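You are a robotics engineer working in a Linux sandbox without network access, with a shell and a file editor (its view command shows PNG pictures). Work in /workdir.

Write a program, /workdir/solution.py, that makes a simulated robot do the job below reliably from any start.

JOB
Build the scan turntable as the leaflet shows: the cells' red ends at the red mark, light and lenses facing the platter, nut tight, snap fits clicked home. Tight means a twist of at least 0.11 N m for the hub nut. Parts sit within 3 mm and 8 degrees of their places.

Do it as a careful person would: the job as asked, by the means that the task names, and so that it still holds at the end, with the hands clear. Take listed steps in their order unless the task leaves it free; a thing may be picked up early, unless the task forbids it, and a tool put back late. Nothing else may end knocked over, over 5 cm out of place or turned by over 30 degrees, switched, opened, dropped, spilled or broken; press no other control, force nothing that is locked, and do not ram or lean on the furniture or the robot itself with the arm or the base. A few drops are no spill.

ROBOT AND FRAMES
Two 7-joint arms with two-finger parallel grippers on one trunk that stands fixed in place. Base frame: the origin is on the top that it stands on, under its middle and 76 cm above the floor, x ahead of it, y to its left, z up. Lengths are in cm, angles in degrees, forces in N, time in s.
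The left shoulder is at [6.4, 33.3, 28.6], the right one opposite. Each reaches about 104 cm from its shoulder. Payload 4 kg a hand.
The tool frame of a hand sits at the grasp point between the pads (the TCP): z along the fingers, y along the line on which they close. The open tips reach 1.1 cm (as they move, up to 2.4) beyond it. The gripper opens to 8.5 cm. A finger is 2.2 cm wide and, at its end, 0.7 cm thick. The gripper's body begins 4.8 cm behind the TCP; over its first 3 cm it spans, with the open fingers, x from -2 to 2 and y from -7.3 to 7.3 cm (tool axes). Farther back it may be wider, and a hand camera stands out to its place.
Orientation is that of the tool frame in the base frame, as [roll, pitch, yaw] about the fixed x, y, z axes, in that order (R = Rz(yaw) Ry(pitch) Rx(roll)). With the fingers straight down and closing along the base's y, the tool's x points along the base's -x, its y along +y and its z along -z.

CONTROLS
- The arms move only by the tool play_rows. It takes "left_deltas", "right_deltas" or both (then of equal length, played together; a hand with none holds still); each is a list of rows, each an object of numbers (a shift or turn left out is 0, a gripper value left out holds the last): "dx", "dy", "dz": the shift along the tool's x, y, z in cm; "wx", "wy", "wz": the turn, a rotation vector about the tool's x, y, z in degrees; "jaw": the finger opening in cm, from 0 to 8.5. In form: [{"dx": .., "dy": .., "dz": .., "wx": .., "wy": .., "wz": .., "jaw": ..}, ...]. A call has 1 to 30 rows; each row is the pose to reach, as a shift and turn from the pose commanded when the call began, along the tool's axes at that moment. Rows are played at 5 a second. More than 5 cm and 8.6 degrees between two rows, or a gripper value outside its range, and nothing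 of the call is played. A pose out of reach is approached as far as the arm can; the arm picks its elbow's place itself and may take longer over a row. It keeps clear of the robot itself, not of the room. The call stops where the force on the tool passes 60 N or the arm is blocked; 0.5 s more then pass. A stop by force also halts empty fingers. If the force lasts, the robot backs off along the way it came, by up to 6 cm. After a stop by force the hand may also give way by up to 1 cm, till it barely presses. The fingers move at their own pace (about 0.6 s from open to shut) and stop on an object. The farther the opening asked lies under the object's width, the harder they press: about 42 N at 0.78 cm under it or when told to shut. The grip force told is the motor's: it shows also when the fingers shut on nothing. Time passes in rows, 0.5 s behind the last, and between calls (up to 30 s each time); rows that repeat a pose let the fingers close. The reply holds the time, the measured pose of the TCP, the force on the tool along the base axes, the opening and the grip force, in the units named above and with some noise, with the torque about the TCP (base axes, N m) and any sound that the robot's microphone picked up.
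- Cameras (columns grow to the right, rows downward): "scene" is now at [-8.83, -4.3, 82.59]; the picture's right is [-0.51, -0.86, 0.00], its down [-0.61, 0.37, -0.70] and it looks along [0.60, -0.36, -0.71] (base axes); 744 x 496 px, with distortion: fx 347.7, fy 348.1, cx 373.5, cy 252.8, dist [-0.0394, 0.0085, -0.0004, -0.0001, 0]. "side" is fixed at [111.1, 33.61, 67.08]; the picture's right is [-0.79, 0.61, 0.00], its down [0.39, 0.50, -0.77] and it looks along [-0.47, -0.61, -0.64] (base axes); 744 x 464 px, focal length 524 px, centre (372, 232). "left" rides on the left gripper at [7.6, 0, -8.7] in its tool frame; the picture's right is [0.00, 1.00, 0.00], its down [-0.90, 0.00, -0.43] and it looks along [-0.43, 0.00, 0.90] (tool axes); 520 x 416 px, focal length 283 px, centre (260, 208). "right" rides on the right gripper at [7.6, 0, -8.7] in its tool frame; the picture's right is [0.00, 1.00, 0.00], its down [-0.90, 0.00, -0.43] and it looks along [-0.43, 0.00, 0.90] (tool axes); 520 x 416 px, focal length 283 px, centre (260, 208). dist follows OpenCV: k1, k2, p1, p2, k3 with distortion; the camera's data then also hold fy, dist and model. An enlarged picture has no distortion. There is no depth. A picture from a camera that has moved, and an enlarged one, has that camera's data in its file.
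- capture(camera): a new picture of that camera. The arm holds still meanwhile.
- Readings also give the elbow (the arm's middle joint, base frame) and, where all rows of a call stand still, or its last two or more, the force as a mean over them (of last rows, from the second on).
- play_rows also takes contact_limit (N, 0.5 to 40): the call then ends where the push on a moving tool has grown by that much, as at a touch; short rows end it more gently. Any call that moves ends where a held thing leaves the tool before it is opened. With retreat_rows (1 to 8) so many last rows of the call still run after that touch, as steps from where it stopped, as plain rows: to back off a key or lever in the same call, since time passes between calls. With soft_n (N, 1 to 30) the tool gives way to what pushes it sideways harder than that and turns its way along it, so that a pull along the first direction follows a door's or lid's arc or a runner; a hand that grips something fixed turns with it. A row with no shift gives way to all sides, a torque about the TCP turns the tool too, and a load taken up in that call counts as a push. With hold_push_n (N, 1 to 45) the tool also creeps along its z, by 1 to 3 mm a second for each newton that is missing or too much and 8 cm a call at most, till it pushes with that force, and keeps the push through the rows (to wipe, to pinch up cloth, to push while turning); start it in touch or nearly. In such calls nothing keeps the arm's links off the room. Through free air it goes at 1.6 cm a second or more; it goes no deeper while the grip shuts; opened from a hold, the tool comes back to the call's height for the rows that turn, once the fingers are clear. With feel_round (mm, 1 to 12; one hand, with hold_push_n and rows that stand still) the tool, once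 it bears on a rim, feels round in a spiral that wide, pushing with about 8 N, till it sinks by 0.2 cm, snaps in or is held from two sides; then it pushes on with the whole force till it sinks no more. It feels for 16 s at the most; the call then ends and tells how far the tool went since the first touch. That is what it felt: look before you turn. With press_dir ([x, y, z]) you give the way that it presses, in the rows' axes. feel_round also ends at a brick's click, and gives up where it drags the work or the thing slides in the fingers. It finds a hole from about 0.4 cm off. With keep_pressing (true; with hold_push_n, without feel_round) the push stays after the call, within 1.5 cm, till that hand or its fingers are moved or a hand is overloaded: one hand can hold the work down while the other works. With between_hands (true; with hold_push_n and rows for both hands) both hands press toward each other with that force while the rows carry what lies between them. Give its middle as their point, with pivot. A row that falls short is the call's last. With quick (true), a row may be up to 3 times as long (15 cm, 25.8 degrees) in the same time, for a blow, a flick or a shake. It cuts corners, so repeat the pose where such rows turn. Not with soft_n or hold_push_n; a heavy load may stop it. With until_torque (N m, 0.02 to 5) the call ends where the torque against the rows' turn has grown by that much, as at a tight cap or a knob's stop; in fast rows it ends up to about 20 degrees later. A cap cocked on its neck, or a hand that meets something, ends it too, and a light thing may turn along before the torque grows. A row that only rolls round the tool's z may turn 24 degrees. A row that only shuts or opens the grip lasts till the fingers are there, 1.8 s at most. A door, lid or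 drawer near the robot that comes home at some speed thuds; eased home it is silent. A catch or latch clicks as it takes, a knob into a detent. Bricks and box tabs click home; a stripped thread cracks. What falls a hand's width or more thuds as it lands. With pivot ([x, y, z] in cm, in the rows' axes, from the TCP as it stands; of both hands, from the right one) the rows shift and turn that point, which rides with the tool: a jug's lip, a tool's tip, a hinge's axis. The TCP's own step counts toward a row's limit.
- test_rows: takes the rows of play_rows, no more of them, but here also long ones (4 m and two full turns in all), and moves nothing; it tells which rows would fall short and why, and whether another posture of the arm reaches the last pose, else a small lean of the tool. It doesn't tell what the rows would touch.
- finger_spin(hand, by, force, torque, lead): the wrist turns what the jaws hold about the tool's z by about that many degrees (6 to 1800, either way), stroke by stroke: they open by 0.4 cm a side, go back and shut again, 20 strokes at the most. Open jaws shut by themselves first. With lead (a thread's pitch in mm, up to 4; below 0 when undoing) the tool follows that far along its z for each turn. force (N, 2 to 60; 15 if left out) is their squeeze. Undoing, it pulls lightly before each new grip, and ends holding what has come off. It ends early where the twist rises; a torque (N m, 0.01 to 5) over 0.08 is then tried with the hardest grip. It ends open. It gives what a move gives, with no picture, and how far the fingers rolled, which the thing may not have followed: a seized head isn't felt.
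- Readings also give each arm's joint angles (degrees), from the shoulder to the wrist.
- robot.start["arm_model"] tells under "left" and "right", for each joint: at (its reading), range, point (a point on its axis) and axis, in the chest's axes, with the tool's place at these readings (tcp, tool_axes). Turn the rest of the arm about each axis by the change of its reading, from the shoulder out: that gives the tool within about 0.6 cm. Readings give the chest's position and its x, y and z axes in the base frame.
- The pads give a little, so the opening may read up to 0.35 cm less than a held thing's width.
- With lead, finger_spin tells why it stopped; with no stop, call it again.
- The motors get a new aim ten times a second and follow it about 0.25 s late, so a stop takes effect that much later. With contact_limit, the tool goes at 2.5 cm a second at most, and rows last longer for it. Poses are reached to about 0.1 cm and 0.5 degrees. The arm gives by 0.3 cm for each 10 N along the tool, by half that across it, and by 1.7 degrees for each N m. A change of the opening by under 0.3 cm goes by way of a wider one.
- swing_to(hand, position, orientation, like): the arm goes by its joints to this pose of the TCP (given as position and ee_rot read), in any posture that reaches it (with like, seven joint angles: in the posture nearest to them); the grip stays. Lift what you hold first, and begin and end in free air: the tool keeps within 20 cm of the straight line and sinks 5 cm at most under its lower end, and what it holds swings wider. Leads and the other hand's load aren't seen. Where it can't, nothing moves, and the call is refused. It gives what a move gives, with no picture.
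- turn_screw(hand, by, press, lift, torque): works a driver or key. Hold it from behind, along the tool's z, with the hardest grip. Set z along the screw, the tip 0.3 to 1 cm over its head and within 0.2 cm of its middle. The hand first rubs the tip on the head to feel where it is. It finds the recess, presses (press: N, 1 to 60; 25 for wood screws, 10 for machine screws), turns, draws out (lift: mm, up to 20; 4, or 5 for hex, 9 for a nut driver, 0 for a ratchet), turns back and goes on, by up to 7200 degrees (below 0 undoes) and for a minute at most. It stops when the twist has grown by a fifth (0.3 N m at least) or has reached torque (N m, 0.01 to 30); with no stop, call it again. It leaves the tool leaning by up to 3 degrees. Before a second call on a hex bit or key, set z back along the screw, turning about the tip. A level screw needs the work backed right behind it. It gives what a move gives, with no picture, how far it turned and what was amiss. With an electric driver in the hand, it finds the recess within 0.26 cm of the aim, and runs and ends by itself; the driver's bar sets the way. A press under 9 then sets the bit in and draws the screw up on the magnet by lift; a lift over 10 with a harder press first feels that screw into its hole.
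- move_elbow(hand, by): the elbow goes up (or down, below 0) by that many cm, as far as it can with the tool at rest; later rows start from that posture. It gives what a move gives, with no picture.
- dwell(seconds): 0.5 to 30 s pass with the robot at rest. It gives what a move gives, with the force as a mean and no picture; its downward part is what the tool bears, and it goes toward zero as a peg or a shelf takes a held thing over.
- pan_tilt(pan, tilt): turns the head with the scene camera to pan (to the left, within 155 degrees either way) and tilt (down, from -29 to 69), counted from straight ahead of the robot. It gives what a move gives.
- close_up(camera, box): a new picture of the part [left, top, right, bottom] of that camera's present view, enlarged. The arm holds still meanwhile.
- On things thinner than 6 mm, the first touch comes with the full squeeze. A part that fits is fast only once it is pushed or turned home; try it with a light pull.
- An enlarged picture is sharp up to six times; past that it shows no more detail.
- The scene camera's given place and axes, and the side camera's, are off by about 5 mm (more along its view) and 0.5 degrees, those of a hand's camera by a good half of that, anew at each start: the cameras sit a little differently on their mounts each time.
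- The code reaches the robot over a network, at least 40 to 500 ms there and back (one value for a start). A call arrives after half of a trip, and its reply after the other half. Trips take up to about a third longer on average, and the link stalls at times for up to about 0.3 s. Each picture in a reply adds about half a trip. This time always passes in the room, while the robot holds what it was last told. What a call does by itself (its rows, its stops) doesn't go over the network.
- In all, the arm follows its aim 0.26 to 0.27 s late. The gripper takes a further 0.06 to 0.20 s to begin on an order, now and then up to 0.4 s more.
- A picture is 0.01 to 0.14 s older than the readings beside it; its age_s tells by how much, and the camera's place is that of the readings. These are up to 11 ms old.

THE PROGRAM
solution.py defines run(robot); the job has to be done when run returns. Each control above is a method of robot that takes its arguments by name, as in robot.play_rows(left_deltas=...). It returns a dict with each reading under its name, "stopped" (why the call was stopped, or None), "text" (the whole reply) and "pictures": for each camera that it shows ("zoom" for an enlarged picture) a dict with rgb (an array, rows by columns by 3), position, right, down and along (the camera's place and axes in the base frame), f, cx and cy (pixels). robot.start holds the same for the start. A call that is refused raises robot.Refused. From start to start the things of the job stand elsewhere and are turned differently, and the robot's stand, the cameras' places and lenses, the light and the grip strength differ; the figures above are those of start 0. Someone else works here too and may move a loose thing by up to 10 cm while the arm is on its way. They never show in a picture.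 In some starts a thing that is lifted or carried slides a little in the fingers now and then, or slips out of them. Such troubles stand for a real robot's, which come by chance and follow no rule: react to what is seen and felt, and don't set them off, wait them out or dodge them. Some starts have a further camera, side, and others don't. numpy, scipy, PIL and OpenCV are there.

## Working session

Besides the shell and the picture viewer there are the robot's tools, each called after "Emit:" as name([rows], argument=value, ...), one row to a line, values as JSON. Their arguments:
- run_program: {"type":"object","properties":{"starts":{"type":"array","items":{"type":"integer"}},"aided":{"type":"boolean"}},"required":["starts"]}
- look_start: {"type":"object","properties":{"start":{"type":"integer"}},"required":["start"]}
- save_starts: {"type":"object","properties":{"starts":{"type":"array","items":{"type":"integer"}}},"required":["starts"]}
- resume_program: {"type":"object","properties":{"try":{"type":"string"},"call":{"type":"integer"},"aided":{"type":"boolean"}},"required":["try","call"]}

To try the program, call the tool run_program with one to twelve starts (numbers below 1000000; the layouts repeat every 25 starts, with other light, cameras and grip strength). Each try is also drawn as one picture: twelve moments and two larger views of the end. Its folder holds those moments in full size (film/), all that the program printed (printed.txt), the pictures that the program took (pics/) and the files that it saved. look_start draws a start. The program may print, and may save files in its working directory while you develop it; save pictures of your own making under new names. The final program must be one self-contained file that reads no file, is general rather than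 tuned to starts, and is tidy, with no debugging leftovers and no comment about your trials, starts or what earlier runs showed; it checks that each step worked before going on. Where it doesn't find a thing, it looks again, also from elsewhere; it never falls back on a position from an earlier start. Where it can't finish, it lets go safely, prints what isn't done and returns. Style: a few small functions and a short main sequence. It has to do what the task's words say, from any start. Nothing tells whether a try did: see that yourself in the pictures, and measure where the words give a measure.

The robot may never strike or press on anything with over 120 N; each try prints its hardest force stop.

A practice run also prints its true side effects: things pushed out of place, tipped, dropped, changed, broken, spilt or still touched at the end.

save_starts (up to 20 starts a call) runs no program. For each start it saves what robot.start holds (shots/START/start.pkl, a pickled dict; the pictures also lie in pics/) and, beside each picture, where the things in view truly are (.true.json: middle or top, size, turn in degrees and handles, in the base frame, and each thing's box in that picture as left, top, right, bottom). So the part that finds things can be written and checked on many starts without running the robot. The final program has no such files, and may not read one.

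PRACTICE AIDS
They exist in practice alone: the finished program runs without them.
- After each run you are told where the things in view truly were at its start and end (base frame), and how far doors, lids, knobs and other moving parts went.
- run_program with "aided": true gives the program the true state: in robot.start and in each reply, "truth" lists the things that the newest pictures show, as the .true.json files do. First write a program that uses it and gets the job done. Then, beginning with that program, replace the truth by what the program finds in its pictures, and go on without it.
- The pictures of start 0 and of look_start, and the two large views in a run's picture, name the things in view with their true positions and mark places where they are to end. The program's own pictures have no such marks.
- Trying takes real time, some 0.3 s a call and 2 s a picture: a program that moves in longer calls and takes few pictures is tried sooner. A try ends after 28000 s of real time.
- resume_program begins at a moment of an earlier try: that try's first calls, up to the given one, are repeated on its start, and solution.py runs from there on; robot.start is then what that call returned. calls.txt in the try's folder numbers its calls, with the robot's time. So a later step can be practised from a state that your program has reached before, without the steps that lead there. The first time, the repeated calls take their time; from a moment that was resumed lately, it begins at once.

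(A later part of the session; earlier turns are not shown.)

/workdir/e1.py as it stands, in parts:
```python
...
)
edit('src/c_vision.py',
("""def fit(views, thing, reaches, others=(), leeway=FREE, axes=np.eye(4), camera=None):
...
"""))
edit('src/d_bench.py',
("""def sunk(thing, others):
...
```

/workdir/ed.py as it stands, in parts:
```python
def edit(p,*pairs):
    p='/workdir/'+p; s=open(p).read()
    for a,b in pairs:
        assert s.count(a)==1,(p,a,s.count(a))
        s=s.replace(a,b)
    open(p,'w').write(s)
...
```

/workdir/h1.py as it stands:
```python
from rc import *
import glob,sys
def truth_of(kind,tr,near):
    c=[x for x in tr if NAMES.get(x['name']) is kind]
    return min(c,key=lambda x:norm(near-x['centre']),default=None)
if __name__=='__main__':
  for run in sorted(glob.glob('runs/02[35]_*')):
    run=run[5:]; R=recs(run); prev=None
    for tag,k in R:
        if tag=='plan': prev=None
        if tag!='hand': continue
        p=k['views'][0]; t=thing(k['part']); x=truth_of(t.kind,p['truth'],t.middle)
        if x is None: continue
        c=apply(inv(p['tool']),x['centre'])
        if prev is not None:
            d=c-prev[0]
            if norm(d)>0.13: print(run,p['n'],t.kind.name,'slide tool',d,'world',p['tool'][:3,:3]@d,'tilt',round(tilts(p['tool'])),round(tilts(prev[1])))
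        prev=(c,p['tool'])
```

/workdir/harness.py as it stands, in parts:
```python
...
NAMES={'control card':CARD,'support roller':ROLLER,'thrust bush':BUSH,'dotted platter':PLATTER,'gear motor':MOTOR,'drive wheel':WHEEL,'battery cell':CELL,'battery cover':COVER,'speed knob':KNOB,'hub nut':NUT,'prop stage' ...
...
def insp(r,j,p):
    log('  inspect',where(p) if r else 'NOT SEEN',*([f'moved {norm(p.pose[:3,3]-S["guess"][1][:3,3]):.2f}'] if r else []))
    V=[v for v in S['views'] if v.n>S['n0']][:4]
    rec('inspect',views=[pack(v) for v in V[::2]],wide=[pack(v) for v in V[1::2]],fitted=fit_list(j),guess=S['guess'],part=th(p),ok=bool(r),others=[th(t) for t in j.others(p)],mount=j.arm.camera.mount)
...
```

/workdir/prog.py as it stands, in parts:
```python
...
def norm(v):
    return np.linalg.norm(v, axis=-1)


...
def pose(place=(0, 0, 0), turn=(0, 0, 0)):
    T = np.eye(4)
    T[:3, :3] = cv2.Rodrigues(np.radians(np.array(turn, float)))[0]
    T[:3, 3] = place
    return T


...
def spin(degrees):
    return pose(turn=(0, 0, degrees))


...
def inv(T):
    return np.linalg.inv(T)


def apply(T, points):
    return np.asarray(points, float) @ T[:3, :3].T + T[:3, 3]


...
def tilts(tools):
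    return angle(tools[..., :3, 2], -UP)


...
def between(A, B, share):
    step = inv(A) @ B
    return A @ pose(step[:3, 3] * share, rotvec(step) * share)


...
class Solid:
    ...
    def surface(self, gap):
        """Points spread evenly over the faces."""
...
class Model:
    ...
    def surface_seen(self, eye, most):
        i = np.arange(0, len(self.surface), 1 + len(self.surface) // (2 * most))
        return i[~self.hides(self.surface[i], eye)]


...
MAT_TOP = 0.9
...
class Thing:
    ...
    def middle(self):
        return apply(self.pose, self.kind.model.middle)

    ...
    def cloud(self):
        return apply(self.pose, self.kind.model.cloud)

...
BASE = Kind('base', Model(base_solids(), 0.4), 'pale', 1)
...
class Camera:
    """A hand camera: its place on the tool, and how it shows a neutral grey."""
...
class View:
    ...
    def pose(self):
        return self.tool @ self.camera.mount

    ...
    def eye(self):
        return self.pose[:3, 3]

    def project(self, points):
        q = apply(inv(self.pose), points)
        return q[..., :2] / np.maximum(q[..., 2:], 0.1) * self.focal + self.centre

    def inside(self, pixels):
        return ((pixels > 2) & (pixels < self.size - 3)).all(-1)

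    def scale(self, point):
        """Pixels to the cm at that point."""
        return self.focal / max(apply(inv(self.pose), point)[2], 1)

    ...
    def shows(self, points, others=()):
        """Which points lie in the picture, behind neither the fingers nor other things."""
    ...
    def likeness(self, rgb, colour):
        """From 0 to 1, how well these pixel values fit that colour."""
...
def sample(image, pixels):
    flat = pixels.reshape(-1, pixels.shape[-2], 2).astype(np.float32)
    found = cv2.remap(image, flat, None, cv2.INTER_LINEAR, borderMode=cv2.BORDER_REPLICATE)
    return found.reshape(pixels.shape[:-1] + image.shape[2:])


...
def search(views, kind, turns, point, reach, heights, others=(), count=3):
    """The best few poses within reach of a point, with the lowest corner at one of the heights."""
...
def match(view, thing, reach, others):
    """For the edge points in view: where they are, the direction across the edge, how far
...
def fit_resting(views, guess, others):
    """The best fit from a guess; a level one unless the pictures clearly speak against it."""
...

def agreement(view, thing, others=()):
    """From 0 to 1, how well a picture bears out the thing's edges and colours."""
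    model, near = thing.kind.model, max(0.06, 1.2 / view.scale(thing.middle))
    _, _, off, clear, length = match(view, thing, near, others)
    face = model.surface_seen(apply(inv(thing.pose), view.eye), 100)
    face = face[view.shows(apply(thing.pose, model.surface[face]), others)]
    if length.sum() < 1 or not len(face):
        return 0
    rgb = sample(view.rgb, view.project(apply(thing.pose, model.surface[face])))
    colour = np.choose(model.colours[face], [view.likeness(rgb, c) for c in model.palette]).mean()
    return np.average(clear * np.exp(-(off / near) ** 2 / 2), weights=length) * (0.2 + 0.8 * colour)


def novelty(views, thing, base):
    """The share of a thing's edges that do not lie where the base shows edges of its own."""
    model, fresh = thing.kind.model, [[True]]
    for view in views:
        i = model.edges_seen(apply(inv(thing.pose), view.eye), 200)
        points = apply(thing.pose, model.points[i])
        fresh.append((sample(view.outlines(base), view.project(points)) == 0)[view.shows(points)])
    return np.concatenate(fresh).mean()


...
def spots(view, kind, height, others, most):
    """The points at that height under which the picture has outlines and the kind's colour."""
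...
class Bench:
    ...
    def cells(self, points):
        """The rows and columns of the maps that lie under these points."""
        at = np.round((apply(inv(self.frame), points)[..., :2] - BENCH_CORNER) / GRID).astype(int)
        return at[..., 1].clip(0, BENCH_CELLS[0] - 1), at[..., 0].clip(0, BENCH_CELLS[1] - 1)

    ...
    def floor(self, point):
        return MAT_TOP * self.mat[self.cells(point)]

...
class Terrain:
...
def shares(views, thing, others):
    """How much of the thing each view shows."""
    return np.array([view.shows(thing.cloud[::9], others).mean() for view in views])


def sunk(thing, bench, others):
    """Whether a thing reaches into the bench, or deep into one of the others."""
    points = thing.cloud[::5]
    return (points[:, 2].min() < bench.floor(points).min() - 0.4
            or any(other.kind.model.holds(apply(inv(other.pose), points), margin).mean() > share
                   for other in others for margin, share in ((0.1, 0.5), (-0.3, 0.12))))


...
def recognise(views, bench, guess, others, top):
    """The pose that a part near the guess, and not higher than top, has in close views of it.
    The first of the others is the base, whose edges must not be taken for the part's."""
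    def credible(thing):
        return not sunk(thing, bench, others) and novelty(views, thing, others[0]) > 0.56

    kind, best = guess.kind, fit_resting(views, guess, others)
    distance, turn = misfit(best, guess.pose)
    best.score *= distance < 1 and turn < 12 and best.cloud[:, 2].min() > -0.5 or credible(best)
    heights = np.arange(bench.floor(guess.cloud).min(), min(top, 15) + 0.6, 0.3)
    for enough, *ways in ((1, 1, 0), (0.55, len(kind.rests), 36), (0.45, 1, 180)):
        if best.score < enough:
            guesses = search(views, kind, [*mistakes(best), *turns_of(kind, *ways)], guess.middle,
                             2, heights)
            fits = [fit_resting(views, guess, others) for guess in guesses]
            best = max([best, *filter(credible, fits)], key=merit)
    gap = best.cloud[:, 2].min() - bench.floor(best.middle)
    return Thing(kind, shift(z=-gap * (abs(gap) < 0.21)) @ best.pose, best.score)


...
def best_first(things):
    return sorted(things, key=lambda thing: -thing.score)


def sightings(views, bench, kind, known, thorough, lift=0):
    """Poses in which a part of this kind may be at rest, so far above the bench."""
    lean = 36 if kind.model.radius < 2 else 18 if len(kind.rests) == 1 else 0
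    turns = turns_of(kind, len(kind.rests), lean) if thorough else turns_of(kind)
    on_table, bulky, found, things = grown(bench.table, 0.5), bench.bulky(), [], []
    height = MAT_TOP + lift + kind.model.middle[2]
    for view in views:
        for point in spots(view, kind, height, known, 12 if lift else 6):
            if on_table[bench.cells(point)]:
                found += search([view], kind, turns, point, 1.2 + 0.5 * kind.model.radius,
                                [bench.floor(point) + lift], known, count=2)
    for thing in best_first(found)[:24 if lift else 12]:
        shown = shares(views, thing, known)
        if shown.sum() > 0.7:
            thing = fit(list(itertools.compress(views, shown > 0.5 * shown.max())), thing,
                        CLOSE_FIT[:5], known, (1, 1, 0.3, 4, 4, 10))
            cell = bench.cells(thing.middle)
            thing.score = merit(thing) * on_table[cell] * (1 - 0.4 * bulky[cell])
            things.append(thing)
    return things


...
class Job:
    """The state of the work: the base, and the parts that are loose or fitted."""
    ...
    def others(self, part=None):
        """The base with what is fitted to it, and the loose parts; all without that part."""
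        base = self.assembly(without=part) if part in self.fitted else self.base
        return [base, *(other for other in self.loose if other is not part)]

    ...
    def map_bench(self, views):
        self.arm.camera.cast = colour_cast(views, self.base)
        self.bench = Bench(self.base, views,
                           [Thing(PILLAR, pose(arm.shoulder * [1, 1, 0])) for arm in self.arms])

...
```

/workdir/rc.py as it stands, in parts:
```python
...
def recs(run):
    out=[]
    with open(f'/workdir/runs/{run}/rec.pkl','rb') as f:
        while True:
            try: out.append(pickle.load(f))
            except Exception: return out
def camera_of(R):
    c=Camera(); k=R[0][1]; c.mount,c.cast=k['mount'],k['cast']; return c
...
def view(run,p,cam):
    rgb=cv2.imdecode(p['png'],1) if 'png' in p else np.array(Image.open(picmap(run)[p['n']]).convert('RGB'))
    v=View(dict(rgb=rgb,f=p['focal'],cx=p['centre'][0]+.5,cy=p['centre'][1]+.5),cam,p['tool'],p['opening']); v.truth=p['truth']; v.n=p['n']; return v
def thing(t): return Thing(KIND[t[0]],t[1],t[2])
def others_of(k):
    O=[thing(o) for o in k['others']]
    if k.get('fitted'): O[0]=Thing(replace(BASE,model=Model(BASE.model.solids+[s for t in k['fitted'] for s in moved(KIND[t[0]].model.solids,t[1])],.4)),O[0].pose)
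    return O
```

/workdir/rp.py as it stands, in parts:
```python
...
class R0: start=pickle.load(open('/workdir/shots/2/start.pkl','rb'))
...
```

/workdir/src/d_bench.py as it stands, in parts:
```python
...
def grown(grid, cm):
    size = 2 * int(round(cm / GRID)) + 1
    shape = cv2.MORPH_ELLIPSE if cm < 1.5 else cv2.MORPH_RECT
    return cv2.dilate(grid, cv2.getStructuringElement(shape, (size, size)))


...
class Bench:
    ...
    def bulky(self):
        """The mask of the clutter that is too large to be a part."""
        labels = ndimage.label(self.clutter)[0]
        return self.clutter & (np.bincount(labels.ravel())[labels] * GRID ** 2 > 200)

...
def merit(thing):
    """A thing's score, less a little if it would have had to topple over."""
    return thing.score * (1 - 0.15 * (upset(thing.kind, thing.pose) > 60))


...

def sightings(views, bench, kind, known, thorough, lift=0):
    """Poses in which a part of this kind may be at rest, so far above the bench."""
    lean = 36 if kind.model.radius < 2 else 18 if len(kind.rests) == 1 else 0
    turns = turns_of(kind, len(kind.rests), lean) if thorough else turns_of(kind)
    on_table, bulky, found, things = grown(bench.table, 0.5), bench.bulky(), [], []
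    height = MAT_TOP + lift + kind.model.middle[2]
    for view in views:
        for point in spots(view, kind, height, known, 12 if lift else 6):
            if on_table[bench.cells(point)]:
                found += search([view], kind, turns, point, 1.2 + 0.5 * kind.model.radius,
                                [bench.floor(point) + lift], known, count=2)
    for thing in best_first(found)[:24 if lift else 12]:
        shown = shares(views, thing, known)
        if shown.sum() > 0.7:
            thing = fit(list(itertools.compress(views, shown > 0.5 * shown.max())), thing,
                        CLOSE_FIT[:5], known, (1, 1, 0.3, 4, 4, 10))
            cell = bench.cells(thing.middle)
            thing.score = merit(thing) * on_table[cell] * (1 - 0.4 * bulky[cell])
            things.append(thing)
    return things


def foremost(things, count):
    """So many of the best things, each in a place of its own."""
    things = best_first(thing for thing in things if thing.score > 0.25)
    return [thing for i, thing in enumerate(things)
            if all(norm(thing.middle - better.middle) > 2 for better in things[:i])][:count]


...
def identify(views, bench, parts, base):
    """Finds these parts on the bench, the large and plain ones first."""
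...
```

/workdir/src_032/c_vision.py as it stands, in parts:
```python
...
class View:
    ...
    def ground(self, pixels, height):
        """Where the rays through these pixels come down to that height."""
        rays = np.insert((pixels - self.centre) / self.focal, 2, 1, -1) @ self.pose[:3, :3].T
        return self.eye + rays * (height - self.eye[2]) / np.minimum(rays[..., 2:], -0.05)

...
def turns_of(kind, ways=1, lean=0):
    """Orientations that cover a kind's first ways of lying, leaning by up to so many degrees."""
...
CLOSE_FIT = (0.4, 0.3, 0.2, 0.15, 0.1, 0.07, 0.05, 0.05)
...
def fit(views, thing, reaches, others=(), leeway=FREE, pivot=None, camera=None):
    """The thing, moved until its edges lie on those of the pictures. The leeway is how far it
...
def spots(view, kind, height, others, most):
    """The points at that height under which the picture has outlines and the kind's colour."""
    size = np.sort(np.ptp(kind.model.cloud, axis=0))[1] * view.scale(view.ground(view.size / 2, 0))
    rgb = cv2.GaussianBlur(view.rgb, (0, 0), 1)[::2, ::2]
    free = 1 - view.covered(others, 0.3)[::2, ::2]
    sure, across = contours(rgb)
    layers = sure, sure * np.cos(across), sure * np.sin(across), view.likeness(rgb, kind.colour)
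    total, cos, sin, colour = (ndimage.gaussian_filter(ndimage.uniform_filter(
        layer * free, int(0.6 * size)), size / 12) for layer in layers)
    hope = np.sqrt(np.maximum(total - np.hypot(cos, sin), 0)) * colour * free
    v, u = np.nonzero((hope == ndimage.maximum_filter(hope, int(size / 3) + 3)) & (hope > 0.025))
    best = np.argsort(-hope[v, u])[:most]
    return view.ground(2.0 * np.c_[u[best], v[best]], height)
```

```bash
cd /workdir && cat rc.py; cat > t21.py <<'EOF'
from rp import *
D=pickle.load(open('data/insp.pkl','rb'))
def load(o):
    cam=Camera(); cam.mount,cam.cast=o['mount'],o['cast']; k=o['k']
    return [view(o['run'],p,cam) for p in k['views']],thing(k['part']),others_of(k)
def feats(v,t,O):
    model, near = t.kind.model, max(0.06, 1.2 / v.scale(t.middle))
    pts, across, off, clear, length = match(v, t, near, O)
    face = model.surface_seen(apply(inv(t.pose), v.eye), 100)
    face = face[v.shows(apply(t.pose, model.surface[face]), O)]
    if length.sum()<1 or not len(face): return [0]*5
    rgb = sample(v.rgb, v.project(apply(t.pose, model.surface[face])))
    colour = np.choose(model.colours[face], [v.likeness(rgb, c) for c in model.palette]).mean()
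    g=clear*np.exp(-(off/near)**2/2); n=(across@v.pose[:3,:3])[:,:2]
    Ma=n.T*length@n; Mg=n.T*(length*g)@n
    ev=np.linalg.eigvals(np.linalg.solve(Ma+1e-6*np.eye(2),Mg)).real
    return [np.average(g,weights=length),ev.min(),colour,v.inside(v.project(t.cloud)).mean(),v.shows(t.cloud[::9],O).mean()]
if __name__=='__main__':
  F=[]
  for i,o in enumerate(D):
    V,t,O=load(o); F.append(np.mean([feats(v,t,O) for v in V],0))
  F=np.array(F); np.save('data/F.npy',F)
  bad=np.array([o['err']>.8 for o in D]); kinds=np.array([o['k']['part'][0] for o in D])
  print('edge minEV colour inside shown')
  for i in np.flatnonzero(bad): print(i,kinds[i],F[i],round(D[i]['k']['part'][2],2))
  for k in np.unique(kinds):
    m=(kinds==k)&~bad; print(k,m.sum(),'min',F[m].min(0),'p10',np.percentile(F[m],10,0),'med',np.median(F[m],0))
EOF
python t21.py
```

```text
from dv import *
from PIL import Image
KIND={k.name:k for k in [BASE]+[k[0] for k in STEPS]}
def recs(run):
    out=[]
    with open(f'/workdir/runs/{run}/rec.pkl','rb') as f:
        while True:
            try: out.append(pickle.load(f))
            except Exception: return out
def camera_of(R):
    c=Camera(); k=R[0][1]; c.mount,c.cast=k['mount'],k['cast']; return c
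import glob,functools
@functools.lru_cache(None)
def picmap(run):
    fs=sorted(glob.glob(f'/workdir/runs/{run}/pics/*_zoom.png'),key=lambda f:int(f.split('/')[-1].split('_')[0]))
    ns=[int(l.split()[0]) for l in open(f'/workdir/runs/{run}/calls.txt') if 'close_up' in l]
    return dict(zip(ns,fs))
def view(run,p,cam):
    rgb=cv2.imdecode(p['png'],1) if 'png' in p else np.array(Image.open(picmap(run)[p['n']]).convert('RGB'))
    v=View(dict(rgb=rgb,f=p['focal'],cx=p['centre'][0]+.5,cy=p['centre'][1]+.5),cam,p['tool'],p['opening']); v.truth=p['truth']; v.n=p['n']; return v
def thing(t): return Thing(KIND[t[0]],t[1],t[2])
def others_of(k):
    O=[thing(o) for o in k['others']]
    if k.get('fitted'): O[0]=Thing(replace(BASE,model=Model(BASE.model.solids+[s for t in k['fitted'] for s in moved(KIND[t[0]].model.solids,t[1])],.4)),O[0].pose)
    return O
edge minEV colour inside shown
83 mast [0.47 0.25 0.91 1.   1.  ] 0.44
150 nut [0.46 0.43 0.97 0.99 0.53] 0.46
151 nut [0.49 0.36 0.94 1.   0.56] 0.47
242 mast [0.83 0.62 0.61 1.   1.  ] 0.57
243 mast [0.86 0.63 0.75 1.   1.  ] 0.69
348 mast [0.44 0.38 0.89 1.   1.  ] 0.48
349 mast [0.49 0.24 0.87 1.   1.  ] 0.44
350 mast [0.54 0.25 0.9  1.   1.  ] 0.5
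351 mast [0.53 0.34 0.91 0.85 0.82] 0.49
352 mast [0.6  0.35 0.91 1.   1.  ] 0.55
353 mast [0.45 0.4  0.92 1.   1.  ] 0.42
354 mast [0.5  0.29 0.9  1.   1.  ] 0.46
355 mast [0.43 0.26 0.93 1.   1.  ] 0.45
356 mast [0.52 0.32 0.92 1.   0.99] 0.48
357 mast [0.44 0.33 0.92 1.   1.  ] 0.41
358 mast [0.46 0.38 0.92 1.   1.  ] 0.43
359 mast [0.49 0.25 0.9  1.   1.  ] 0.45
360 mast [0.5  0.36 0.88 1.   1.  ] 0.45
361 mast [0.46 0.3  0.93 1.   1.  ] 0.44
362 mast [0.48 0.32 0.92 1.   1.  ] 0.45
363 mast [0.5  0.34 0.91 1.   1.  ] 0.46
364 mast [0.48 0.29 0.93 1.   1.  ] 0.45
365 mast [0.46 0.2  0.91 1.   1.  ] 0.43
366 mast [0.53 0.25 0.94 1.   1.  ] 0.51
367 mast [0.51 0.29 0.89 1.   1.  ] 0.47
368 mast [0.51 0.3  0.89 1.   1.  ] 0.47
369 mast [0.5  0.25 0.9  1.   1.  ] 0.46
370 mast [0.49 0.28 0.89 1.   1.  ] 0.44
371 mast [0.57 0.32 0.92 1.   1.  ] 0.53
372 mast [0.56 0.32 0.93 1.   1.  ] 0.53
373 mast [0.48 0.34 0.89 0.81 0.81] 0.44
374 mast [0.51 0.36 0.92 1.   1.  ] 0.48
375 mast [0.42 0.24 0.9  1.   1.  ] 0.47
408 light [0.63 0.46 0.7  0.18 0.16] 0.48
410 light [0.53 0.15 0.75 1.   1.  ] 0.42
411 light [0.46 0.31 0.95 1.   0.57] 0.44
412 light [0.5  0.46 0.97 1.   0.37] 0.49
413 light [0.52 0.15 0.75 1.   1.  ] 0.42
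415 light [0.54 0.28 0.76 1.   1.  ] 0.44
416 light [0.6  0.56 0.83 1.   0.08] 0.53
417 light [0.57 0.56 0.96 1.   0.4 ] 0.55
418 light [0.63 0.62 0.95 1.   0.32] 0.61
419 light [0.64 0.56 0.66 1.   0.26] 0.45
420 light [0.47 0.33 0.98 1.   0.18] 0.46
421 light [0.5  0.43 0.97 1.   0.31] 0.49
422 light [0.45 0.33 0.92 1.   0.26] 0.42
423 light [0.59 0.56 0.95 1.   0.34] 0.58
424 light [0.44 0.34 0.96 1.   0.2 ] 0.43
425 light [0.54 0.4  0.95 1.   0.37] 0.52
426 light [0.7  0.63 0.91 1.   0.2 ] 0.65
bush 32 min [0.76 0.68 0.47 1.   0.73] p10 [0.84 0.79 0.49 1.   1.  ] med [0.91 0.9  0.59 1.   1.  ]
camera head 35 min [0.48 0.39 0.38 1.   0.99] p10 [0.58 0.51 0.5  1.   1.  ] med [0.77 0.74 0.62 1.   1.  ]
cell 46 min [0.61 0.45 0.36 1.   0.95] p10 [0.81 0.78 0.4  1.   0.96] med [0.88 0.86 0.53 1.   0.98]
control card 64 min [0.77 0.71 0.42 1.   0.9 ] p10 [0.82 0.78 0.48 1.   0.9 ] med [0.87 0.85 0.52 1.   0.97]
cover 13 min [0.78 0.77 0.74 1.   0.93] p10 [0.79 0.77 0.81 1.   0.94] med [0.83 0.81 0.85 1.   1.  ]
drive wheel 26 min [0.73 0.64 0.65 1.   0.95] p10 [0.84 0.79 0.69 1.   0.95] med [0.9  0.89 0.78 1.   1.  ]
knob 20 min [0.78 0.74 0.39 1.   0.98] p10 [0.82 0.79 0.46 1.   0.98] med [0.87 0.86 0.56 1.   1.  ]
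light 34 min [0.69 0.66 0.38 1.   0.91] p10 [0.76 0.73 0.39 1.   0.93] med [0.83 0.8  0.49 1.   1.  ]
mast 43 min [0.67 0.6  0.54 1.   0.88] p10 [0.73 0.63 0.56 1.   0.91] med [0.76 0.69 0.64 1.   1.  ]
motor 12 min [0.69 0.66 0.57 1.   0.74] p10 [0.73 0.69 0.66 1.   0.74] med [0.76 0.73 0.78 1.   1.  ]
nut 10 min [0.75 0.73 0.81 1.   0.93] p10 [0.77 0.75 0.92 1.   0.94] med [0.88 0.86 0.94 1.   0.98]
platter 7 min [0.71 0.69 0.93 1.   0.96] p10 [0.72 0.7  0.93 1.   0.96] med [0.76 0.74 0.96 1.   1.  ]
roller 25 min [0.59 0.45 0.68 1.   0.8 ] p10 [0.64 0.5  0.7  1.   0.81] med [0.77 0.68 0.76 1.   0.9 ]
stage 18 min [0.5  0.49 0.59 1.   0.76] p10 [0.82 0.75 0.65 1.   0.77] med [0.92 0.91 0.83 1.   1.  ]
```

```bash
cd /workdir && cat > t22.py <<'EOF'
import pickle,numpy as np
np.set_printoptions(precision=2,suppress=True,linewidth=200)
D=pickle.load(open('data/insp.pkl','rb')); F=np.load('data/F.npy')
bad=np.array([o['err']>.8 for o in D]); kinds=np.array([o['k']['part'][0] for o in D])
e,m,c,ins,sh=F.T
forms={'old':e*(.2+.8*c),'m*c^.33':m*c**.33,'m*c^.5':m*c**.5,'avg*c^.5':(e+m)/2*c**.5,'m*(.4+.6c)':m*(.4+.6*c)}
f=bad&(sh>.6)&(ins>.5); f[[242,243]]=False
for n,s in forms.items():
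    print(n,'false max/p90/med',s[f].max().round(2),np.percentile(s[f],90).round(2),np.median(s[f]).round(2))
    print('   ',' '.join(f'{k.split()[-1]} {s[(kinds==k)&~bad].min():.2f}/{np.percentile(s[(kinds==k)&~bad],15):.2f}/{np.median(s[(kinds==k)&~bad]):.2f}' for k in np.unique(kinds)))
s=forms['m*c^.33']
for i in np.argsort(s):
    if not bad[i] and s[i]<.5: print(i,D[i]['run'],kinds[i],F[i],D[i]['rel'],round(D[i]['k']['part'][2],2))
EOF
python t22.py
```

```text
old false max/p90/med 0.55 0.51 0.45
    bush 0.44/0.54/0.62 head 0.36/0.43/0.53 cell 0.35/0.47/0.55 card 0.45/0.50/0.53 cover 0.67/0.69/0.72 wheel 0.53/0.67/0.74 knob 0.43/0.52/0.57 light 0.38/0.44/0.50 mast 0.44/0.50/0.54 motor 0.53/0.55/0.59 nut 0.72/0.73/0.84 platter 0.69/0.69/0.75 roller 0.47/0.49/0.62 stage 0.46/0.64/0.76
m*c^.33 false max/p90/med 0.39 0.35 0.29
    bush 0.54/0.65/0.76 head 0.35/0.46/0.63 cell 0.36/0.62/0.69 card 0.56/0.64/0.68 cover 0.72/0.73/0.76 wheel 0.56/0.75/0.82 knob 0.60/0.65/0.71 light 0.50/0.59/0.64 mast 0.50/0.55/0.60 motor 0.61/0.62/0.66 nut 0.72/0.75/0.85 platter 0.68/0.69/0.73 roller 0.40/0.48/0.62 stage 0.48/0.72/0.84
m*c^.5 false max/p90/med 0.38 0.34 0.28
    bush 0.48/0.59/0.68 head 0.32/0.42/0.58 cell 0.31/0.55/0.62 card 0.50/0.56/0.61 cover 0.70/0.71/0.73 wheel 0.52/0.71/0.78 knob 0.51/0.59/0.65 light 0.44/0.52/0.56 mast 0.45/0.51/0.55 motor 0.57/0.59/0.63 nut 0.71/0.74/0.84 platter 0.67/0.68/0.73 roller 0.38/0.46/0.59 stage 0.47/0.69/0.80
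avg*c^.5 false max/p90/med 0.45 0.42 0.38
    bush 0.50/0.61/0.68 head 0.36/0.46/0.59 cell 0.37/0.56/0.63 card 0.52/0.58/0.62 cover 0.70/0.72/0.75 wheel 0.55/0.73/0.79 knob 0.52/0.60/0.66 light 0.45/0.52/0.57 mast 0.48/0.54/0.58 motor 0.59/0.60/0.63 nut 0.72/0.75/0.85 platter 0.69/0.69/0.74 roller 0.45/0.50/0.63 stage 0.47/0.71/0.81
m*(.4+.6c) false max/p90/med 0.38 0.34 0.28
    bush 0.47/0.59/0.67 head 0.32/0.42/0.57 cell 0.31/0.55/0.61 card 0.50/0.56/0.60 cover 0.68/0.70/0.72 wheel 0.51/0.70/0.77 knob 0.52/0.58/0.64 light 0.44/0.52/0.56 mast 0.44/0.50/0.54 motor 0.56/0.58/0.61 nut 0.71/0.73/0.83 platter 0.67/0.68/0.73 roller 0.37/0.45/0.58 stage 0.46/0.68/0.79
275 033_start72 camera head [0.48 0.39 0.68 1.   1.  ] [ 43.65 -10.27  -0.68] 0.42
245 033_start60 cell [0.62 0.46 0.46 1.   1.  ] [-18.08 -12.01  -0.51] 0.61
2 029_start27 cell [0.61 0.45 0.52 1.   1.  ] [-18.07 -17.02  -0.51] 0.6
253 033_start60 camera head [0.58 0.41 0.67 1.   0.99] [0.76 0.36 8.28] 0.43
127 030_start47 camera head [0.55 0.46 0.61 1.   1.  ] [ 43.88 -10.12  -0.27] 0.41
238 033_start58 roller [0.61 0.45 0.72 1.   1.  ] [ -9.02 -15.48  -0.12] 0.69
195 032_start70 roller [0.59 0.46 0.75 1.   1.  ] [ -8.99 -15.46  -0.12] 0.71
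397 034_start85 camera head [0.56 0.52 0.59 1.   1.  ] [16.88 22.79 -0.35] 0.42
67 029_start38 camera head [0.6 0.5 0.7 1.  1. ] [48.33  4.44 -0.36] 0.6
403 034_start86 roller [0.65 0.49 0.75 1.   1.  ] [  2.96 -15.54  -0.12] 0.69
252 033_start60 camera head [0.59 0.53 0.6  1.   1.  ] [16.88 22.78 -0.35] 0.45
125 030_start47 roller [0.66 0.51 0.75 1.   1.  ] [ -3.02 -15.49  -0.11] 0.67
15 029_start28 stage [0.5  0.49 0.91 1.   1.  ] [ 20.87 -17.77   0.48] 0.48
338 034_start73 roller [0.63 0.56 0.7  1.   1.  ] [ -2.98 -15.52  -0.12] 0.66
48 029_start33 mast [0.69 0.61 0.54 1.   1.  ] [51.83  0.11  4.61] 0.44
```

```bash
cd /workdir && cp -r src src_034 && cp prog.py prog034.py && cat dv.py && cat ed.py && python - <<'EOF'
from ed import *
between('src/c_vision.py','def agreement(','def novelty(','''def agreement(view, thing, others=()):
    """From 0 to 1, how well a picture bears out the thing's colours, and its edges of the
    direction that fits worst; a few stray lines that run one way thus count for little."""
    model, near = thing.kind.model, max(0.06, 1.2 / view.scale(thing.middle))
    _, across, off, clear, length = match(view, thing, near, others)
    face = model.surface_seen(apply(inv(thing.pose), view.eye), 100)
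    face = face[view.shows(apply(thing.pose, model.surface[face]), others)]
    if length.sum() < 1 or not len(face):
        return 0
    rgb = sample(view.rgb, view.project(apply(thing.pose, model.surface[face])))
    colour = np.choose(model.colours[face], [view.likeness(rgb, c) for c in model.palette]).mean()
    ways = [apply(view.pose @ spin(a), (1, 0, 0)) - view.eye for a in range(0, 180, 15)]
    weights = length * (0.02 + (ways @ across.T) ** 2)
    edges = weights @ (clear * np.exp(-(off / near) ** 2 / 2)) / weights.sum(1)
    return edges.min() * np.sqrt(colour)


''')
edit('src/d_bench.py',
('''    def credible(thing):
        return not sunk(thing, bench, others) and novelty(views, thing, others[0]) > 0.56

    kind, best = guess.kind, fit_resting(views, guess, others)
''','''    def credible(thing):
        return not sunk(thing, bench, others) and novelty(views, thing, others[0]) > 0.56

    def fitted(guess):
        thing = fit_resting(views, guess, others)
        thing.score *= min(1, shares(views, thing, others).mean() / 0.68)
        return thing

    kind, best = guess.kind, fitted(guess)
'''),
('''            fits = [fit_resting(views, guess, others) for guess in guesses]
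            best = max([best, *filter(credible, fits)], key=merit)
''','''            best = max([best, *filter(credible, map(fitted, guesses))], key=merit)
'''),
('''        for point in spots(view, kind, height, known, 12 if lift else 6):
            if on_table[bench.cells(point)]:
                found += search([view], kind, turns, point, 1.2 + 0.5 * kind.model.radius,
                                [bench.floor(point) + lift], known, count=2)
    for thing in best_first(found)[:24 if lift else 12]:
''','''        points = spots(view, kind, height, known)
        ranks = np.cumsum(trust[bench.cells(points)])
        for point in points[(ranks <= most) & (trust[bench.cells(points)] > 0)]:
            found += search([view], kind, turns, point, 1.2 + 0.5 * kind.model.radius,
                            [bench.floor(point) + lift], known, count=2)
    for thing in best_first(found)[:2 * most]:
'''))
EOF
grep -n "spots(" src/*.py
```

```text
import os; os.environ['OPENBLAS_NUM_THREADS']='1'
import pickle,time,sys
from prog import *
import prog
from mos import mosaic
from tab2 import base_of, truth
np.set_printoptions(precision=2,suppress=True,linewidth=200)
cv2.setNumThreads(1)
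NAMES={'control card':CARD,'support roller':ROLLER,'thrust bush':BUSH,'dotted platter':PLATTER,'gear motor':MOTOR,'drive wheel':WHEEL,'battery cell':CELL,'battery cover':COVER,'speed knob':KNOB,'hub nut':NUT,'prop stage':STAGE,'camera mast':MAST,'fill light':LIGHT}
LAY=[2,3,4,5,6,8,10,13,14,16,17,21,22,23]
def load(s):
    S=pickle.load(open(f'/workdir/data/survey{s}.pkl','rb')); cams={k:Camera() for k in('left','right')}
    n,o,yaw,_=base_of(s%25)
    return [View(z,cams[z['side']],z['tool'],8.5) for z in S],pose([*o,2.1],[0,0,yaw])
def draw(view,things,k=1,crop=None):
    im=cv2.resize(view.rgb,None,fx=k,fy=k,interpolation=cv2.INTER_CUBIC).copy()
    for t in things:
        m=t.kind.model; i=m.edges_seen(apply(inv(t.pose),view.eye),1000); P=apply(t.pose,m.points[i]); P=P[view.shows(P)]
        for u,v in (view.project(P)+.5)*k-.5: cv2.circle(im,(int(round(u*4)),int(round(v*4))),3,(255,0,255),-1,cv2.LINE_AA,2)
    if crop:
        u,v=(view.project(things[0].middle)*k).astype(int); im=cv2.getRectSubPix(im,(crop,crop),(int(u),int(v)))
    return im
def edit(p,*pairs):
    p='/workdir/'+p; s=open(p).read()
    for a,b in pairs:
        assert s.count(a)==1,(p,a,s.count(a))
        s=s.replace(a,b)
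    open(p,'w').write(s)
def between(p,start,end,new):
    p='/workdir/'+p; s=open(p).read(); i=s.index(start); j=s.index(end,i) if end else len(s)
    open(p,'w').write(s[:i]+new+s[j:])
src/c_vision.py:372:def spots(view, kind, height, others, most):
src/d_bench.py:209:        points = spots(view, kind, height, known)
src/d_bench.py:246:               for view in views for point in spots(view, BASE, 2, [], 8)
```

```bash
cd /workdir && python - <<'EOF'
from ed import *
between('src/d_bench.py','def sightings(','def foremost(','''def sightings(views, bench, kind, known, thorough, lift=0):
    """Poses in which a part of this kind may be at rest, so far above the bench.
    The leaflet's print is full of lines, so what shows on bulky things comes last."""
    lean = 36 if kind.model.radius < 2 else 18 if len(kind.rests) == 1 else 0
    turns = turns_of(kind, len(kind.rests), lean) if thorough else turns_of(kind)
    trust, most = grown(bench.table, 0.5) * (1 - 0.4 * bench.bulky()), 12 if lift else 6
    found, things = [], []
    for view in views:
        points = spots(view, kind, MAT_TOP + lift + kind.model.middle[2], known)
        points = points[trust[bench.cells(points)] > 0]
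        ranks = np.arange(len(points)) - 15 * trust[bench.cells(points)]
        for point in points[np.argsort(ranks)[:most]]:
            found += search([view], kind, turns, point, 1.2 + 0.5 * kind.model.radius,
                            [bench.floor(point) + lift], known, count=2)
    found.sort(key=lambda thing: -thing.score * trust[bench.cells(thing.middle)])
    for thing in found[:2 * most]:
        shown = shares(views, thing, known)
        if shown.sum() > 0.7:
            thing = fit(list(itertools.compress(views, shown > 0.5 * shown.max())), thing,
                        CLOSE_FIT[:5], known, (1, 1, 0.3, 4, 4, 10))
            things.append(replace(thing, score=merit(thing) * trust[bench.cells(thing.middle)]))
    return things


''')
edit('src/d_bench.py',("spots(view, BASE, 2, [], 8)","spots(view, BASE, 2, [])[:8]"))
edit('src/c_vision.py',("def spots(view, kind, height, others, most):","def spots(view, kind, height, others):"),
('''"""The points at that height under which the picture has outlines and the kind's colour."""''','''"""Points at that height where the picture has outlines and the kind's colour, best first."""'''),
('''    best = np.argsort(-hope[v, u])[:most]
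    return view.ground(2.0 * np.c_[u[best], v[best]], height)''','''    return view.ground(2.0 * np.c_[u, v][np.argsort(-hope[v, u])], height)'''))
EOF
python build.py; python lint.py
cat > t23.py <<'EOF'
# survey regression: identify on recorded surveys
from rp import *
def go(run):
    R=recs(run); cam=camera_of(R); k=R[0][1]; j=Job(R0); j.arm=j.arms[k['side']=='right']; j.arm.camera=cam
    j.base=Thing(BASE,k['base'],1); A=[view(run,p,cam) for p in k['views']]; V=A[:-6]; j.map_bench(V)
    tiles=[v for v in V if tilts(v.pose)<8]; t=time.process_time()
    identify(tiles,j.bench,j.parts,j.base)
    tr=[x for v in A for x in v.truth]; out=[]
    old={}
    for o in k['loose']: old.setdefault(o[0],[]).append(thing(o))
    def err(p): return min((norm(p.middle-x['centre']) for x in tr if NAMES.get(x['name']) is p.kind),default=-1)
    bad=[f'{p.kind.name}({p.score:.2f},{err(p):.1f})' for p in j.parts if not p.score or err(p)>1.2]
    oldbad=[f'{p.kind.name}({p.score:.2f},{err(p):.1f})' for l in old.values() for p in l if err(p)>1.2]
    h=j.parts[-1]; hd=[round(float(norm(h.middle-o.middle)),1) for o in old.get('camera head',[])]
    cal=np.mean([agreement(v,j.base) for v in A[-6:]])
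    print(run,len(tiles),f'{time.process_time()-t:.0f}s base {cal:.2f} min',np.sort([p.score for p in j.parts])[:4],'BAD',bad,'| old n',len(k['loose']),oldbad,'head',hd,flush=True)
for run in sys.argv[1:]: go(run)
EOF
ls runs | grep -E '^03[2-4]' | tr '\n' ' '
(timeout 560 python t23.py 034_start74 034_start86 034_start83 034_start67 034_start85 034_start63 034_start64 034_start65 034_start94 034_start73 > o1.txt 2>&1 &
timeout 560 python t23.py $(ls runs | grep -E '^033_') > o2.txt 2>&1; wait); cat o1.txt o2.txt
```

```text
1923 lines
BIG match 29
032_start50 032_start51 032_start54 032_start57 032_start59 032_start70 033_start52 033_start53 033_start55 033_start56 033_start58 033_start60 033_start66 033_start71 033_start72 033_start87 034_start63 034_start64 034_start65 034_start67 034_start73 034_start74 034_start83 034_start85 034_start86 034_start94 034_start74 1 8s base 0.65 min [0. 0. 0. 0.] BAD ['control card(0.00,68.3)', 'cell(0.00,65.7)', 'cell(0.00,65.7)', 'cover(0.00,49.0)', 'knob(0.34,87.9)', 'motor(0.45,69.1)', 'drive wheel(0.00,44.5)', 'bush(0.35,29.4)', 'roller(0.47,38.7)', 'roller(0.00,70.3)', 'roller(0.00,70.3)', 'platter(0.00,69.1)', 'nut(0.30,51.7)', 'stage(0.00,51.8)', 'mast(0.39,16.4)', 'light(0.33,6.3)'] | old n 17 ['mast(0.32,14.6)'] head [0.4]
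034_start86 1 7s base 0.63 min [0. 0. 0. 0.] BAD ['control card(0.00,68.5)', 'cell(0.00,65.7)', 'cell(0.00,65.7)', 'cover(0.00,50.5)', 'knob(0.33,47.7)', 'motor(0.44,53.2)', 'drive wheel(0.00,74.2)', 'bush(0.31,38.7)', 'roller(0.46,38.6)', 'roller(0.00,70.3)', 'roller(0.00,70.3)', 'platter(0.00,69.9)', 'nut(0.36,29.7)', 'stage(0.31,21.4)', 'mast(0.53,21.9)', 'camera head(0.00,-1.0)'] | old n 17 [] head [93.3]
034_start83 0 0s base 0.64 min [0 0 0 0] BAD ['control card(0.00,82.5)', 'cell(0.00,73.6)', 'cell(0.00,73.6)', 'cover(0.00,64.6)', 'knob(0.00,52.1)', 'motor(0.00,77.3)', 'drive wheel(0.00,87.0)', 'bush(0.00,79.2)', 'roller(0.00,74.0)', 'roller(0.00,74.0)', 'roller(0.00,74.0)', 'platter(0.00,60.6)', 'nut(0.00,71.5)', 'stage(0.00,71.6)', 'mast(0.00,74.1)', 'light(0.00,78.9)', 'camera head(0.00,-1.0)'] | old n 17 [] head [82.4]
034_start67 1 7s base 0.62 min [0. 0. 0. 0.] BAD ['control card(0.00,46.9)', 'cell(0.00,65.7)', 'cell(0.00,65.7)', 'cover(0.00,52.1)', 'knob(0.00,72.9)', 'motor(0.43,58.0)', 'drive wheel(0.00,74.6)', 'bush(0.34,55.6)', 'roller(0.52,50.7)', 'roller(0.45,29.6)', 'roller(0.00,70.3)', 'platter(0.00,69.1)', 'nut(0.33,56.8)', 'stage(0.00,83.4)', 'mast(0.53,17.1)', 'light(0.00,84.0)', 'camera head(0.00,-1.0)'] | old n 17 [] head [94.4]
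034_start85 1 8s base 0.59 min [0. 0. 0. 0.] BAD ['control card(0.00,68.4)', 'cell(0.00,65.7)', 'cell(0.00,65.7)', 'cover(0.00,47.3)', 'knob(0.00,65.5)', 'motor(0.39,60.4)', 'drive wheel(0.00,58.8)', 'bush(0.33,39.1)', 'roller(0.59,38.5)', 'roller(0.45,38.7)', 'roller(0.00,70.3)', 'platter(0.00,70.2)', 'nut(0.32,56.4)', 'stage(0.00,82.2)', 'mast(0.68,1.9)', 'camera head(0.00,-1.0)'] | old n 17 [] head [50.2]
034_start63 1 10s base 0.65 min [0. 0. 0. 0.] BAD ['control card(0.00,62.7)', 'cell(0.00,65.7)', 'cell(0.00,65.7)', 'cover(0.00,48.2)', 'knob(0.00,47.9)', 'motor(0.41,62.9)', 'drive wheel(0.00,64.4)', 'bush(0.34,42.3)', 'roller(0.43,38.7)', 'roller(0.00,70.3)', 'roller(0.00,70.3)', 'platter(0.00,69.1)', 'nut(0.42,22.8)', 'stage(0.40,11.7)', 'mast(0.35,15.9)'] | old n 17 [] head [0.4]
034_start64 1 9s base 0.65 min [0. 0. 0. 0.] BAD ['control card(0.00,72.5)', 'cell(0.32,83.3)', 'cell(0.00,60.7)', 'cover(0.00,45.6)', 'knob(0.31,106.7)', 'motor(0.38,77.6)', 'drive wheel(0.00,41.0)', 'bush(0.00,67.7)', 'roller(0.53,48.4)', 'roller(0.47,38.8)', 'roller(0.00,70.3)', 'platter(0.00,65.5)', 'nut(0.00,75.9)', 'stage(0.00,94.9)', 'mast(0.58,2.7)', 'camera head(0.00,-1.0)'] | old n 17 [] head [75.8]
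034_start65 1 9s base 0.65 min [0. 0. 0. 0.] BAD ['control card(0.00,54.5)', 'cell(0.00,63.7)', 'cell(0.00,63.7)', 'cover(0.30,76.0)', 'knob(0.30,81.2)', 'motor(0.45,72.9)', 'drive wheel(0.00,45.9)', 'bush(0.31,34.3)', 'roller(0.57,37.8)', 'roller(0.00,70.3)', 'roller(0.00,70.3)', 'platter(0.00,69.1)', 'nut(0.41,24.4)', 'stage(0.00,84.5)', 'light(0.34,20.2)'] | old n 17 [] head [0.2]
034_start94 0 0s base 0.68 min [0 0 0 0] BAD ['control card(0.00,53.4)', 'cell(0.00,65.7)', 'cell(0.00,65.7)', 'cover(0.00,54.2)', 'knob(0.00,47.7)', 'motor(0.00,65.7)', 'drive wheel(0.00,44.2)', 'bush(0.00,80.0)', 'roller(0.00,70.3)', 'roller(0.00,70.3)', 'roller(0.00,70.3)', 'platter(0.00,68.1)', 'nut(0.00,81.4)', 'stage(0.00,92.6)', 'mast(0.00,75.4)', 'light(0.00,91.3)', 'camera head(0.00,-1.0)'] | old n 17 [] head [86.5]
034_start73 0 0s base 0.64 min [0 0 0 0] BAD ['control card(0.00,62.8)', 'cell(0.00,60.6)', 'cell(0.00,60.6)', 'cover(0.00,44.7)', 'knob(0.00,38.7)', 'motor(0.00,67.8)', 'drive wheel(0.00,69.9)', 'bush(0.00,48.4)', 'roller(0.00,64.5)', 'roller(0.00,64.5)', 'roller(0.00,64.5)', 'platter(0.00,62.1)', 'nut(0.00,74.3)', 'stage(0.00,68.6)', 'mast(0.00,78.2)', 'light(0.00,88.0)', 'camera head(0.00,-1.0)'] | old n 17 [] head [69.2]
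033_start52 1 8s base 0.64 min [0. 0. 0. 0.] BAD ['control card(0.00,58.6)', 'cell(0.33,77.4)', 'cell(0.00,65.7)', 'cover(0.31,65.6)', 'knob(0.33,76.1)', 'motor(0.37,76.2)', 'drive wheel(0.00,53.5)', 'bush(0.00,76.3)', 'roller(0.42,38.7)', 'roller(0.00,70.3)', 'roller(0.00,70.3)', 'platter(0.00,69.1)', 'nut(0.34,50.3)', 'stage(0.00,83.9)', 'mast(0.34,12.3)'] | old n 17 [] head [0.0]
033_start53 0 0s base 0.60 min [0 0 0 0] BAD ['control card(0.00,74.8)', 'cell(0.00,67.4)', 'cell(0.00,67.4)', 'cover(0.00,49.5)', 'knob(0.00,69.5)', 'motor(0.00,67.1)', 'drive wheel(0.00,43.9)', 'bush(0.00,76.0)', 'roller(0.00,69.6)', 'roller(0.00,69.6)', 'roller(0.00,69.6)', 'platter(0.00,67.2)', 'nut(0.00,73.4)', 'stage(0.00,80.7)', 'mast(0.00,58.8)', 'light(0.00,83.0)', 'camera head(0.00,-1.0)'] | old n 17 [] head [84.7]
033_start55 0 0s base 0.66 min [0 0 0 0] BAD ['control card(0.00,69.4)', 'cell(0.00,70.8)', 'cell(0.00,70.8)', 'cover(0.00,48.3)', 'knob(0.00,83.9)', 'motor(0.00,59.3)', 'drive wheel(0.00,81.3)', 'bush(0.00,72.9)', 'roller(0.00,74.1)', 'roller(0.00,74.1)', 'roller(0.00,74.1)', 'platter(0.00,67.1)', 'nut(0.00,76.7)', 'stage(0.00,84.1)', 'mast(0.00,92.1)', 'light(0.00,87.0)', 'camera head(0.00,-1.0)'] | old n 17 ['roller(0.60,47.3)'] head [81.3]
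033_start56 0 0s base 0.64 min [0 0 0 0] BAD ['control card(0.00,83.0)', 'cell(0.00,74.6)', 'cell(0.00,74.6)', 'cover(0.00,62.9)', 'knob(0.00,67.7)', 'motor(0.00,91.6)', 'drive wheel(0.00,80.3)', 'bush(0.00,68.8)', 'roller(0.00,74.0)', 'roller(0.00,74.0)', 'roller(0.00,74.0)', 'platter(0.00,60.6)', 'nut(0.00,75.1)', 'stage(0.00,43.5)', 'mast(0.00,47.8)', 'light(0.00,74.6)', 'camera head(0.00,-1.0)'] | old n 17 [] head [82.8]
033_start58 0 0s base 0.64 min [0 0 0 0] BAD ['control card(0.00,82.5)', 'cell(0.00,73.6)', 'cell(0.00,73.6)', 'cover(0.00,64.6)', 'knob(0.00,52.1)', 'motor(0.00,77.3)', 'drive wheel(0.00,87.0)', 'bush(0.00,79.2)', 'roller(0.00,74.0)', 'roller(0.00,74.0)', 'roller(0.00,74.0)', 'platter(0.00,60.6)', 'nut(0.00,71.5)', 'stage(0.00,71.6)', 'mast(0.00,74.1)', 'light(0.00,78.9)', 'camera head(0.00,-1.0)'] | old n 17 [] head [82.4]
033_start60 1 7s base 0.66 min [0. 0. 0. 0.] BAD ['control card(0.00,68.4)', 'cell(0.31,74.4)', 'cell(0.00,65.7)', 'cover(0.00,47.3)', 'knob(0.00,65.5)', 'motor(0.41,57.8)', 'drive wheel(0.00,58.8)', 'bush(0.32,42.0)', 'roller(0.64,38.3)', 'roller(0.57,37.1)', 'roller(0.48,38.8)', 'platter(0.00,70.2)', 'nut(0.67,23.9)', 'stage(0.00,82.2)', 'mast(0.51,2.1)'] | old n 17 ['mast(0.45,1.8)'] head [23.9]
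033_start66 0 0s base 0.67 min [0 0 0 0] BAD ['control card(0.00,86.2)', 'cell(0.00,73.1)', 'cell(0.00,73.1)', 'cover(0.00,62.4)', 'knob(0.00,70.1)', 'motor(0.00,76.9)', 'drive wheel(0.00,76.4)', 'bush(0.00,78.7)', 'roller(0.00,74.1)', 'roller(0.00,74.1)', 'roller(0.00,74.1)', 'platter(0.00,54.5)', 'nut(0.00,69.4)', 'stage(0.00,86.6)', 'mast(0.00,58.9)', 'light(0.00,76.1)', 'camera head(0.00,-1.0)'] | old n 17 [] head [79.0]
033_start71 0 0s base 0.63 min [0 0 0 0] BAD ['control card(0.00,81.1)', 'cell(0.00,75.6)', 'cell(0.00,75.6)', 'cover(0.00,65.0)', 'knob(0.00,80.3)', 'motor(0.00,77.4)', 'drive wheel(0.00,50.4)', 'bush(0.00,44.2)', 'roller(0.00,74.0)', 'roller(0.00,74.0)', 'roller(0.00,74.0)', 'platter(0.00,60.6)', 'nut(0.00,72.6)', 'stage(0.00,81.9)', 'mast(0.00,70.3)', 'light(0.00,71.5)', 'camera head(0.00,-1.0)'] | old n 17 [] head [75.4]
033_start72 0 0s base 0.56 min [0 0 0 0] BAD ['control card(0.00,82.7)', 'cell(0.00,70.8)', 'cell(0.00,70.8)', 'cover(0.00,72.5)', 'knob(0.00,78.3)', 'motor(0.00,55.5)', 'drive wheel(0.00,88.0)', 'bush(0.00,78.7)', 'roller(0.00,74.0)', 'roller(0.00,74.0)', 'roller(0.00,74.0)', 'platter(0.00,62.2)', 'nut(0.00,73.4)', 'stage(0.00,78.2)', 'mast(0.00,45.9)', 'light(0.00,71.5)', 'camera head(0.00,-1.0)'] | old n 17 ['motor(0.69,1.5)', 'mast(0.35,11.7)'] head [80.3]
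033_start87 0 0s base 0.63 min [0 0 0 0] BAD ['control card(0.00,88.3)', 'cell(0.00,73.6)', 'cell(0.00,73.6)', 'cover(0.00,68.6)', 'knob(0.00,60.4)', 'motor(0.00,79.6)', 'drive wheel(0.00,68.1)', 'bush(0.00,75.6)', 'roller(0.00,74.0)', 'roller(0.00,74.0)', 'roller(0.00,74.0)', 'platter(0.00,53.0)', 'nut(0.00,66.7)', 'stage(0.00,47.8)', 'mast(0.00,40.7)', 'light(0.00,63.5)', 'camera head(0.00,-1.0)'] | old n 17 ['motor(0.85,1.3)'] head [81.5]
```

```bash
cd /workdir && sed -i 's/tiles=\[v for v in V if tilts(v.pose)<8\]/tiles=V[1:]/' t23.py
(timeout 570 python t23.py 034_start74 034_start86 034_start83 034_start67 034_start85 034_start63 034_start64 034_start65 034_start94 034_start73 > o1.txt 2>&1 &
timeout 570 python t23.py $(ls runs | grep -E '^033_') > o2.txt 2>&1; wait); cat o1.txt o2.txt
```

```text
034_start74 12 45s base 0.65 min [0.53 0.57 0.57 0.58] BAD [] | old n 17 ['mast(0.32,14.6)'] head [0.0]
034_start86 12 34s base 0.63 min [0.55 0.58 0.58 0.59] BAD [] | old n 17 [] head [0.0]
034_start83 12 48s base 0.64 min [0.   0.6  0.61 0.61] BAD ['mast(0.00,74.1)'] | old n 17 [] head [0.1]
034_start67 12 47s base 0.62 min [0.41 0.53 0.54 0.55] BAD [] | old n 17 [] head [0.4]
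034_start85 12 65s base 0.59 min [0.5  0.56 0.57 0.57] BAD [] | old n 17 [] head [0.0]
034_start63 12 37s base 0.65 min [0.53 0.58 0.6  0.61] BAD [] | old n 17 [] head [0.3]
034_start64 12 34s base 0.65 min [0.53 0.53 0.57 0.59] BAD [] | old n 17 [] head [0.0]
034_start65 12 51s base 0.65 min [0.41 0.49 0.55 0.57] BAD [] | old n 17 [] head [0.0]
034_start94 12 46s base 0.68 min [0.53 0.55 0.59 0.6 ] BAD [] | old n 17 [] head [0.0]
034_start73 12 41s base 0.64 min [0.57 0.59 0.61 0.62] BAD [] | old n 17 [] head [0.3]
033_start52 12 39s base 0.64 min [0.58 0.6  0.61 0.63] BAD [] | old n 17 [] head [0.0]
033_start53 12 29s base 0.60 min [0.51 0.55 0.57 0.63] BAD [] | old n 17 [] head [0.0]
033_start55 11 34s base 0.66 min [0.54 0.55 0.58 0.6 ] BAD [] | old n 17 ['roller(0.60,47.3)'] head [0.6]
033_start56 12 27s base 0.64 min [0.61 0.65 0.66 0.67] BAD [] | old n 17 [] head [0.0]
033_start58 12 57s base 0.64 min [0.4 0.6 0.6 0.6] BAD [] | old n 17 [] head [0.0]
033_start60 12 43s base 0.66 min [0.54 0.58 0.58 0.6 ] BAD [] | old n 17 ['mast(0.45,1.8)'] head [0.0]
033_start66 12 33s base 0.67 min [0.6  0.61 0.64 0.64] BAD [] | old n 17 [] head [0.0]
033_start71 12 35s base 0.63 min [0.6  0.62 0.62 0.65] BAD [] | old n 17 [] head [0.0]
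033_start72 12 49s base 0.56 min [0.   0.39 0.56 0.58] BAD ['motor(0.66,1.5)', 'mast(0.00,45.9)'] | old n 17 ['motor(0.69,1.5)', 'mast(0.35,11.7)'] head [0.0]
033_start87 12 53s base 0.63 min [0.58 0.6  0.6  0.6 ] BAD ['motor(0.85,1.3)'] | old n 17 ['motor(0.85,1.3)'] head [0.0]
```

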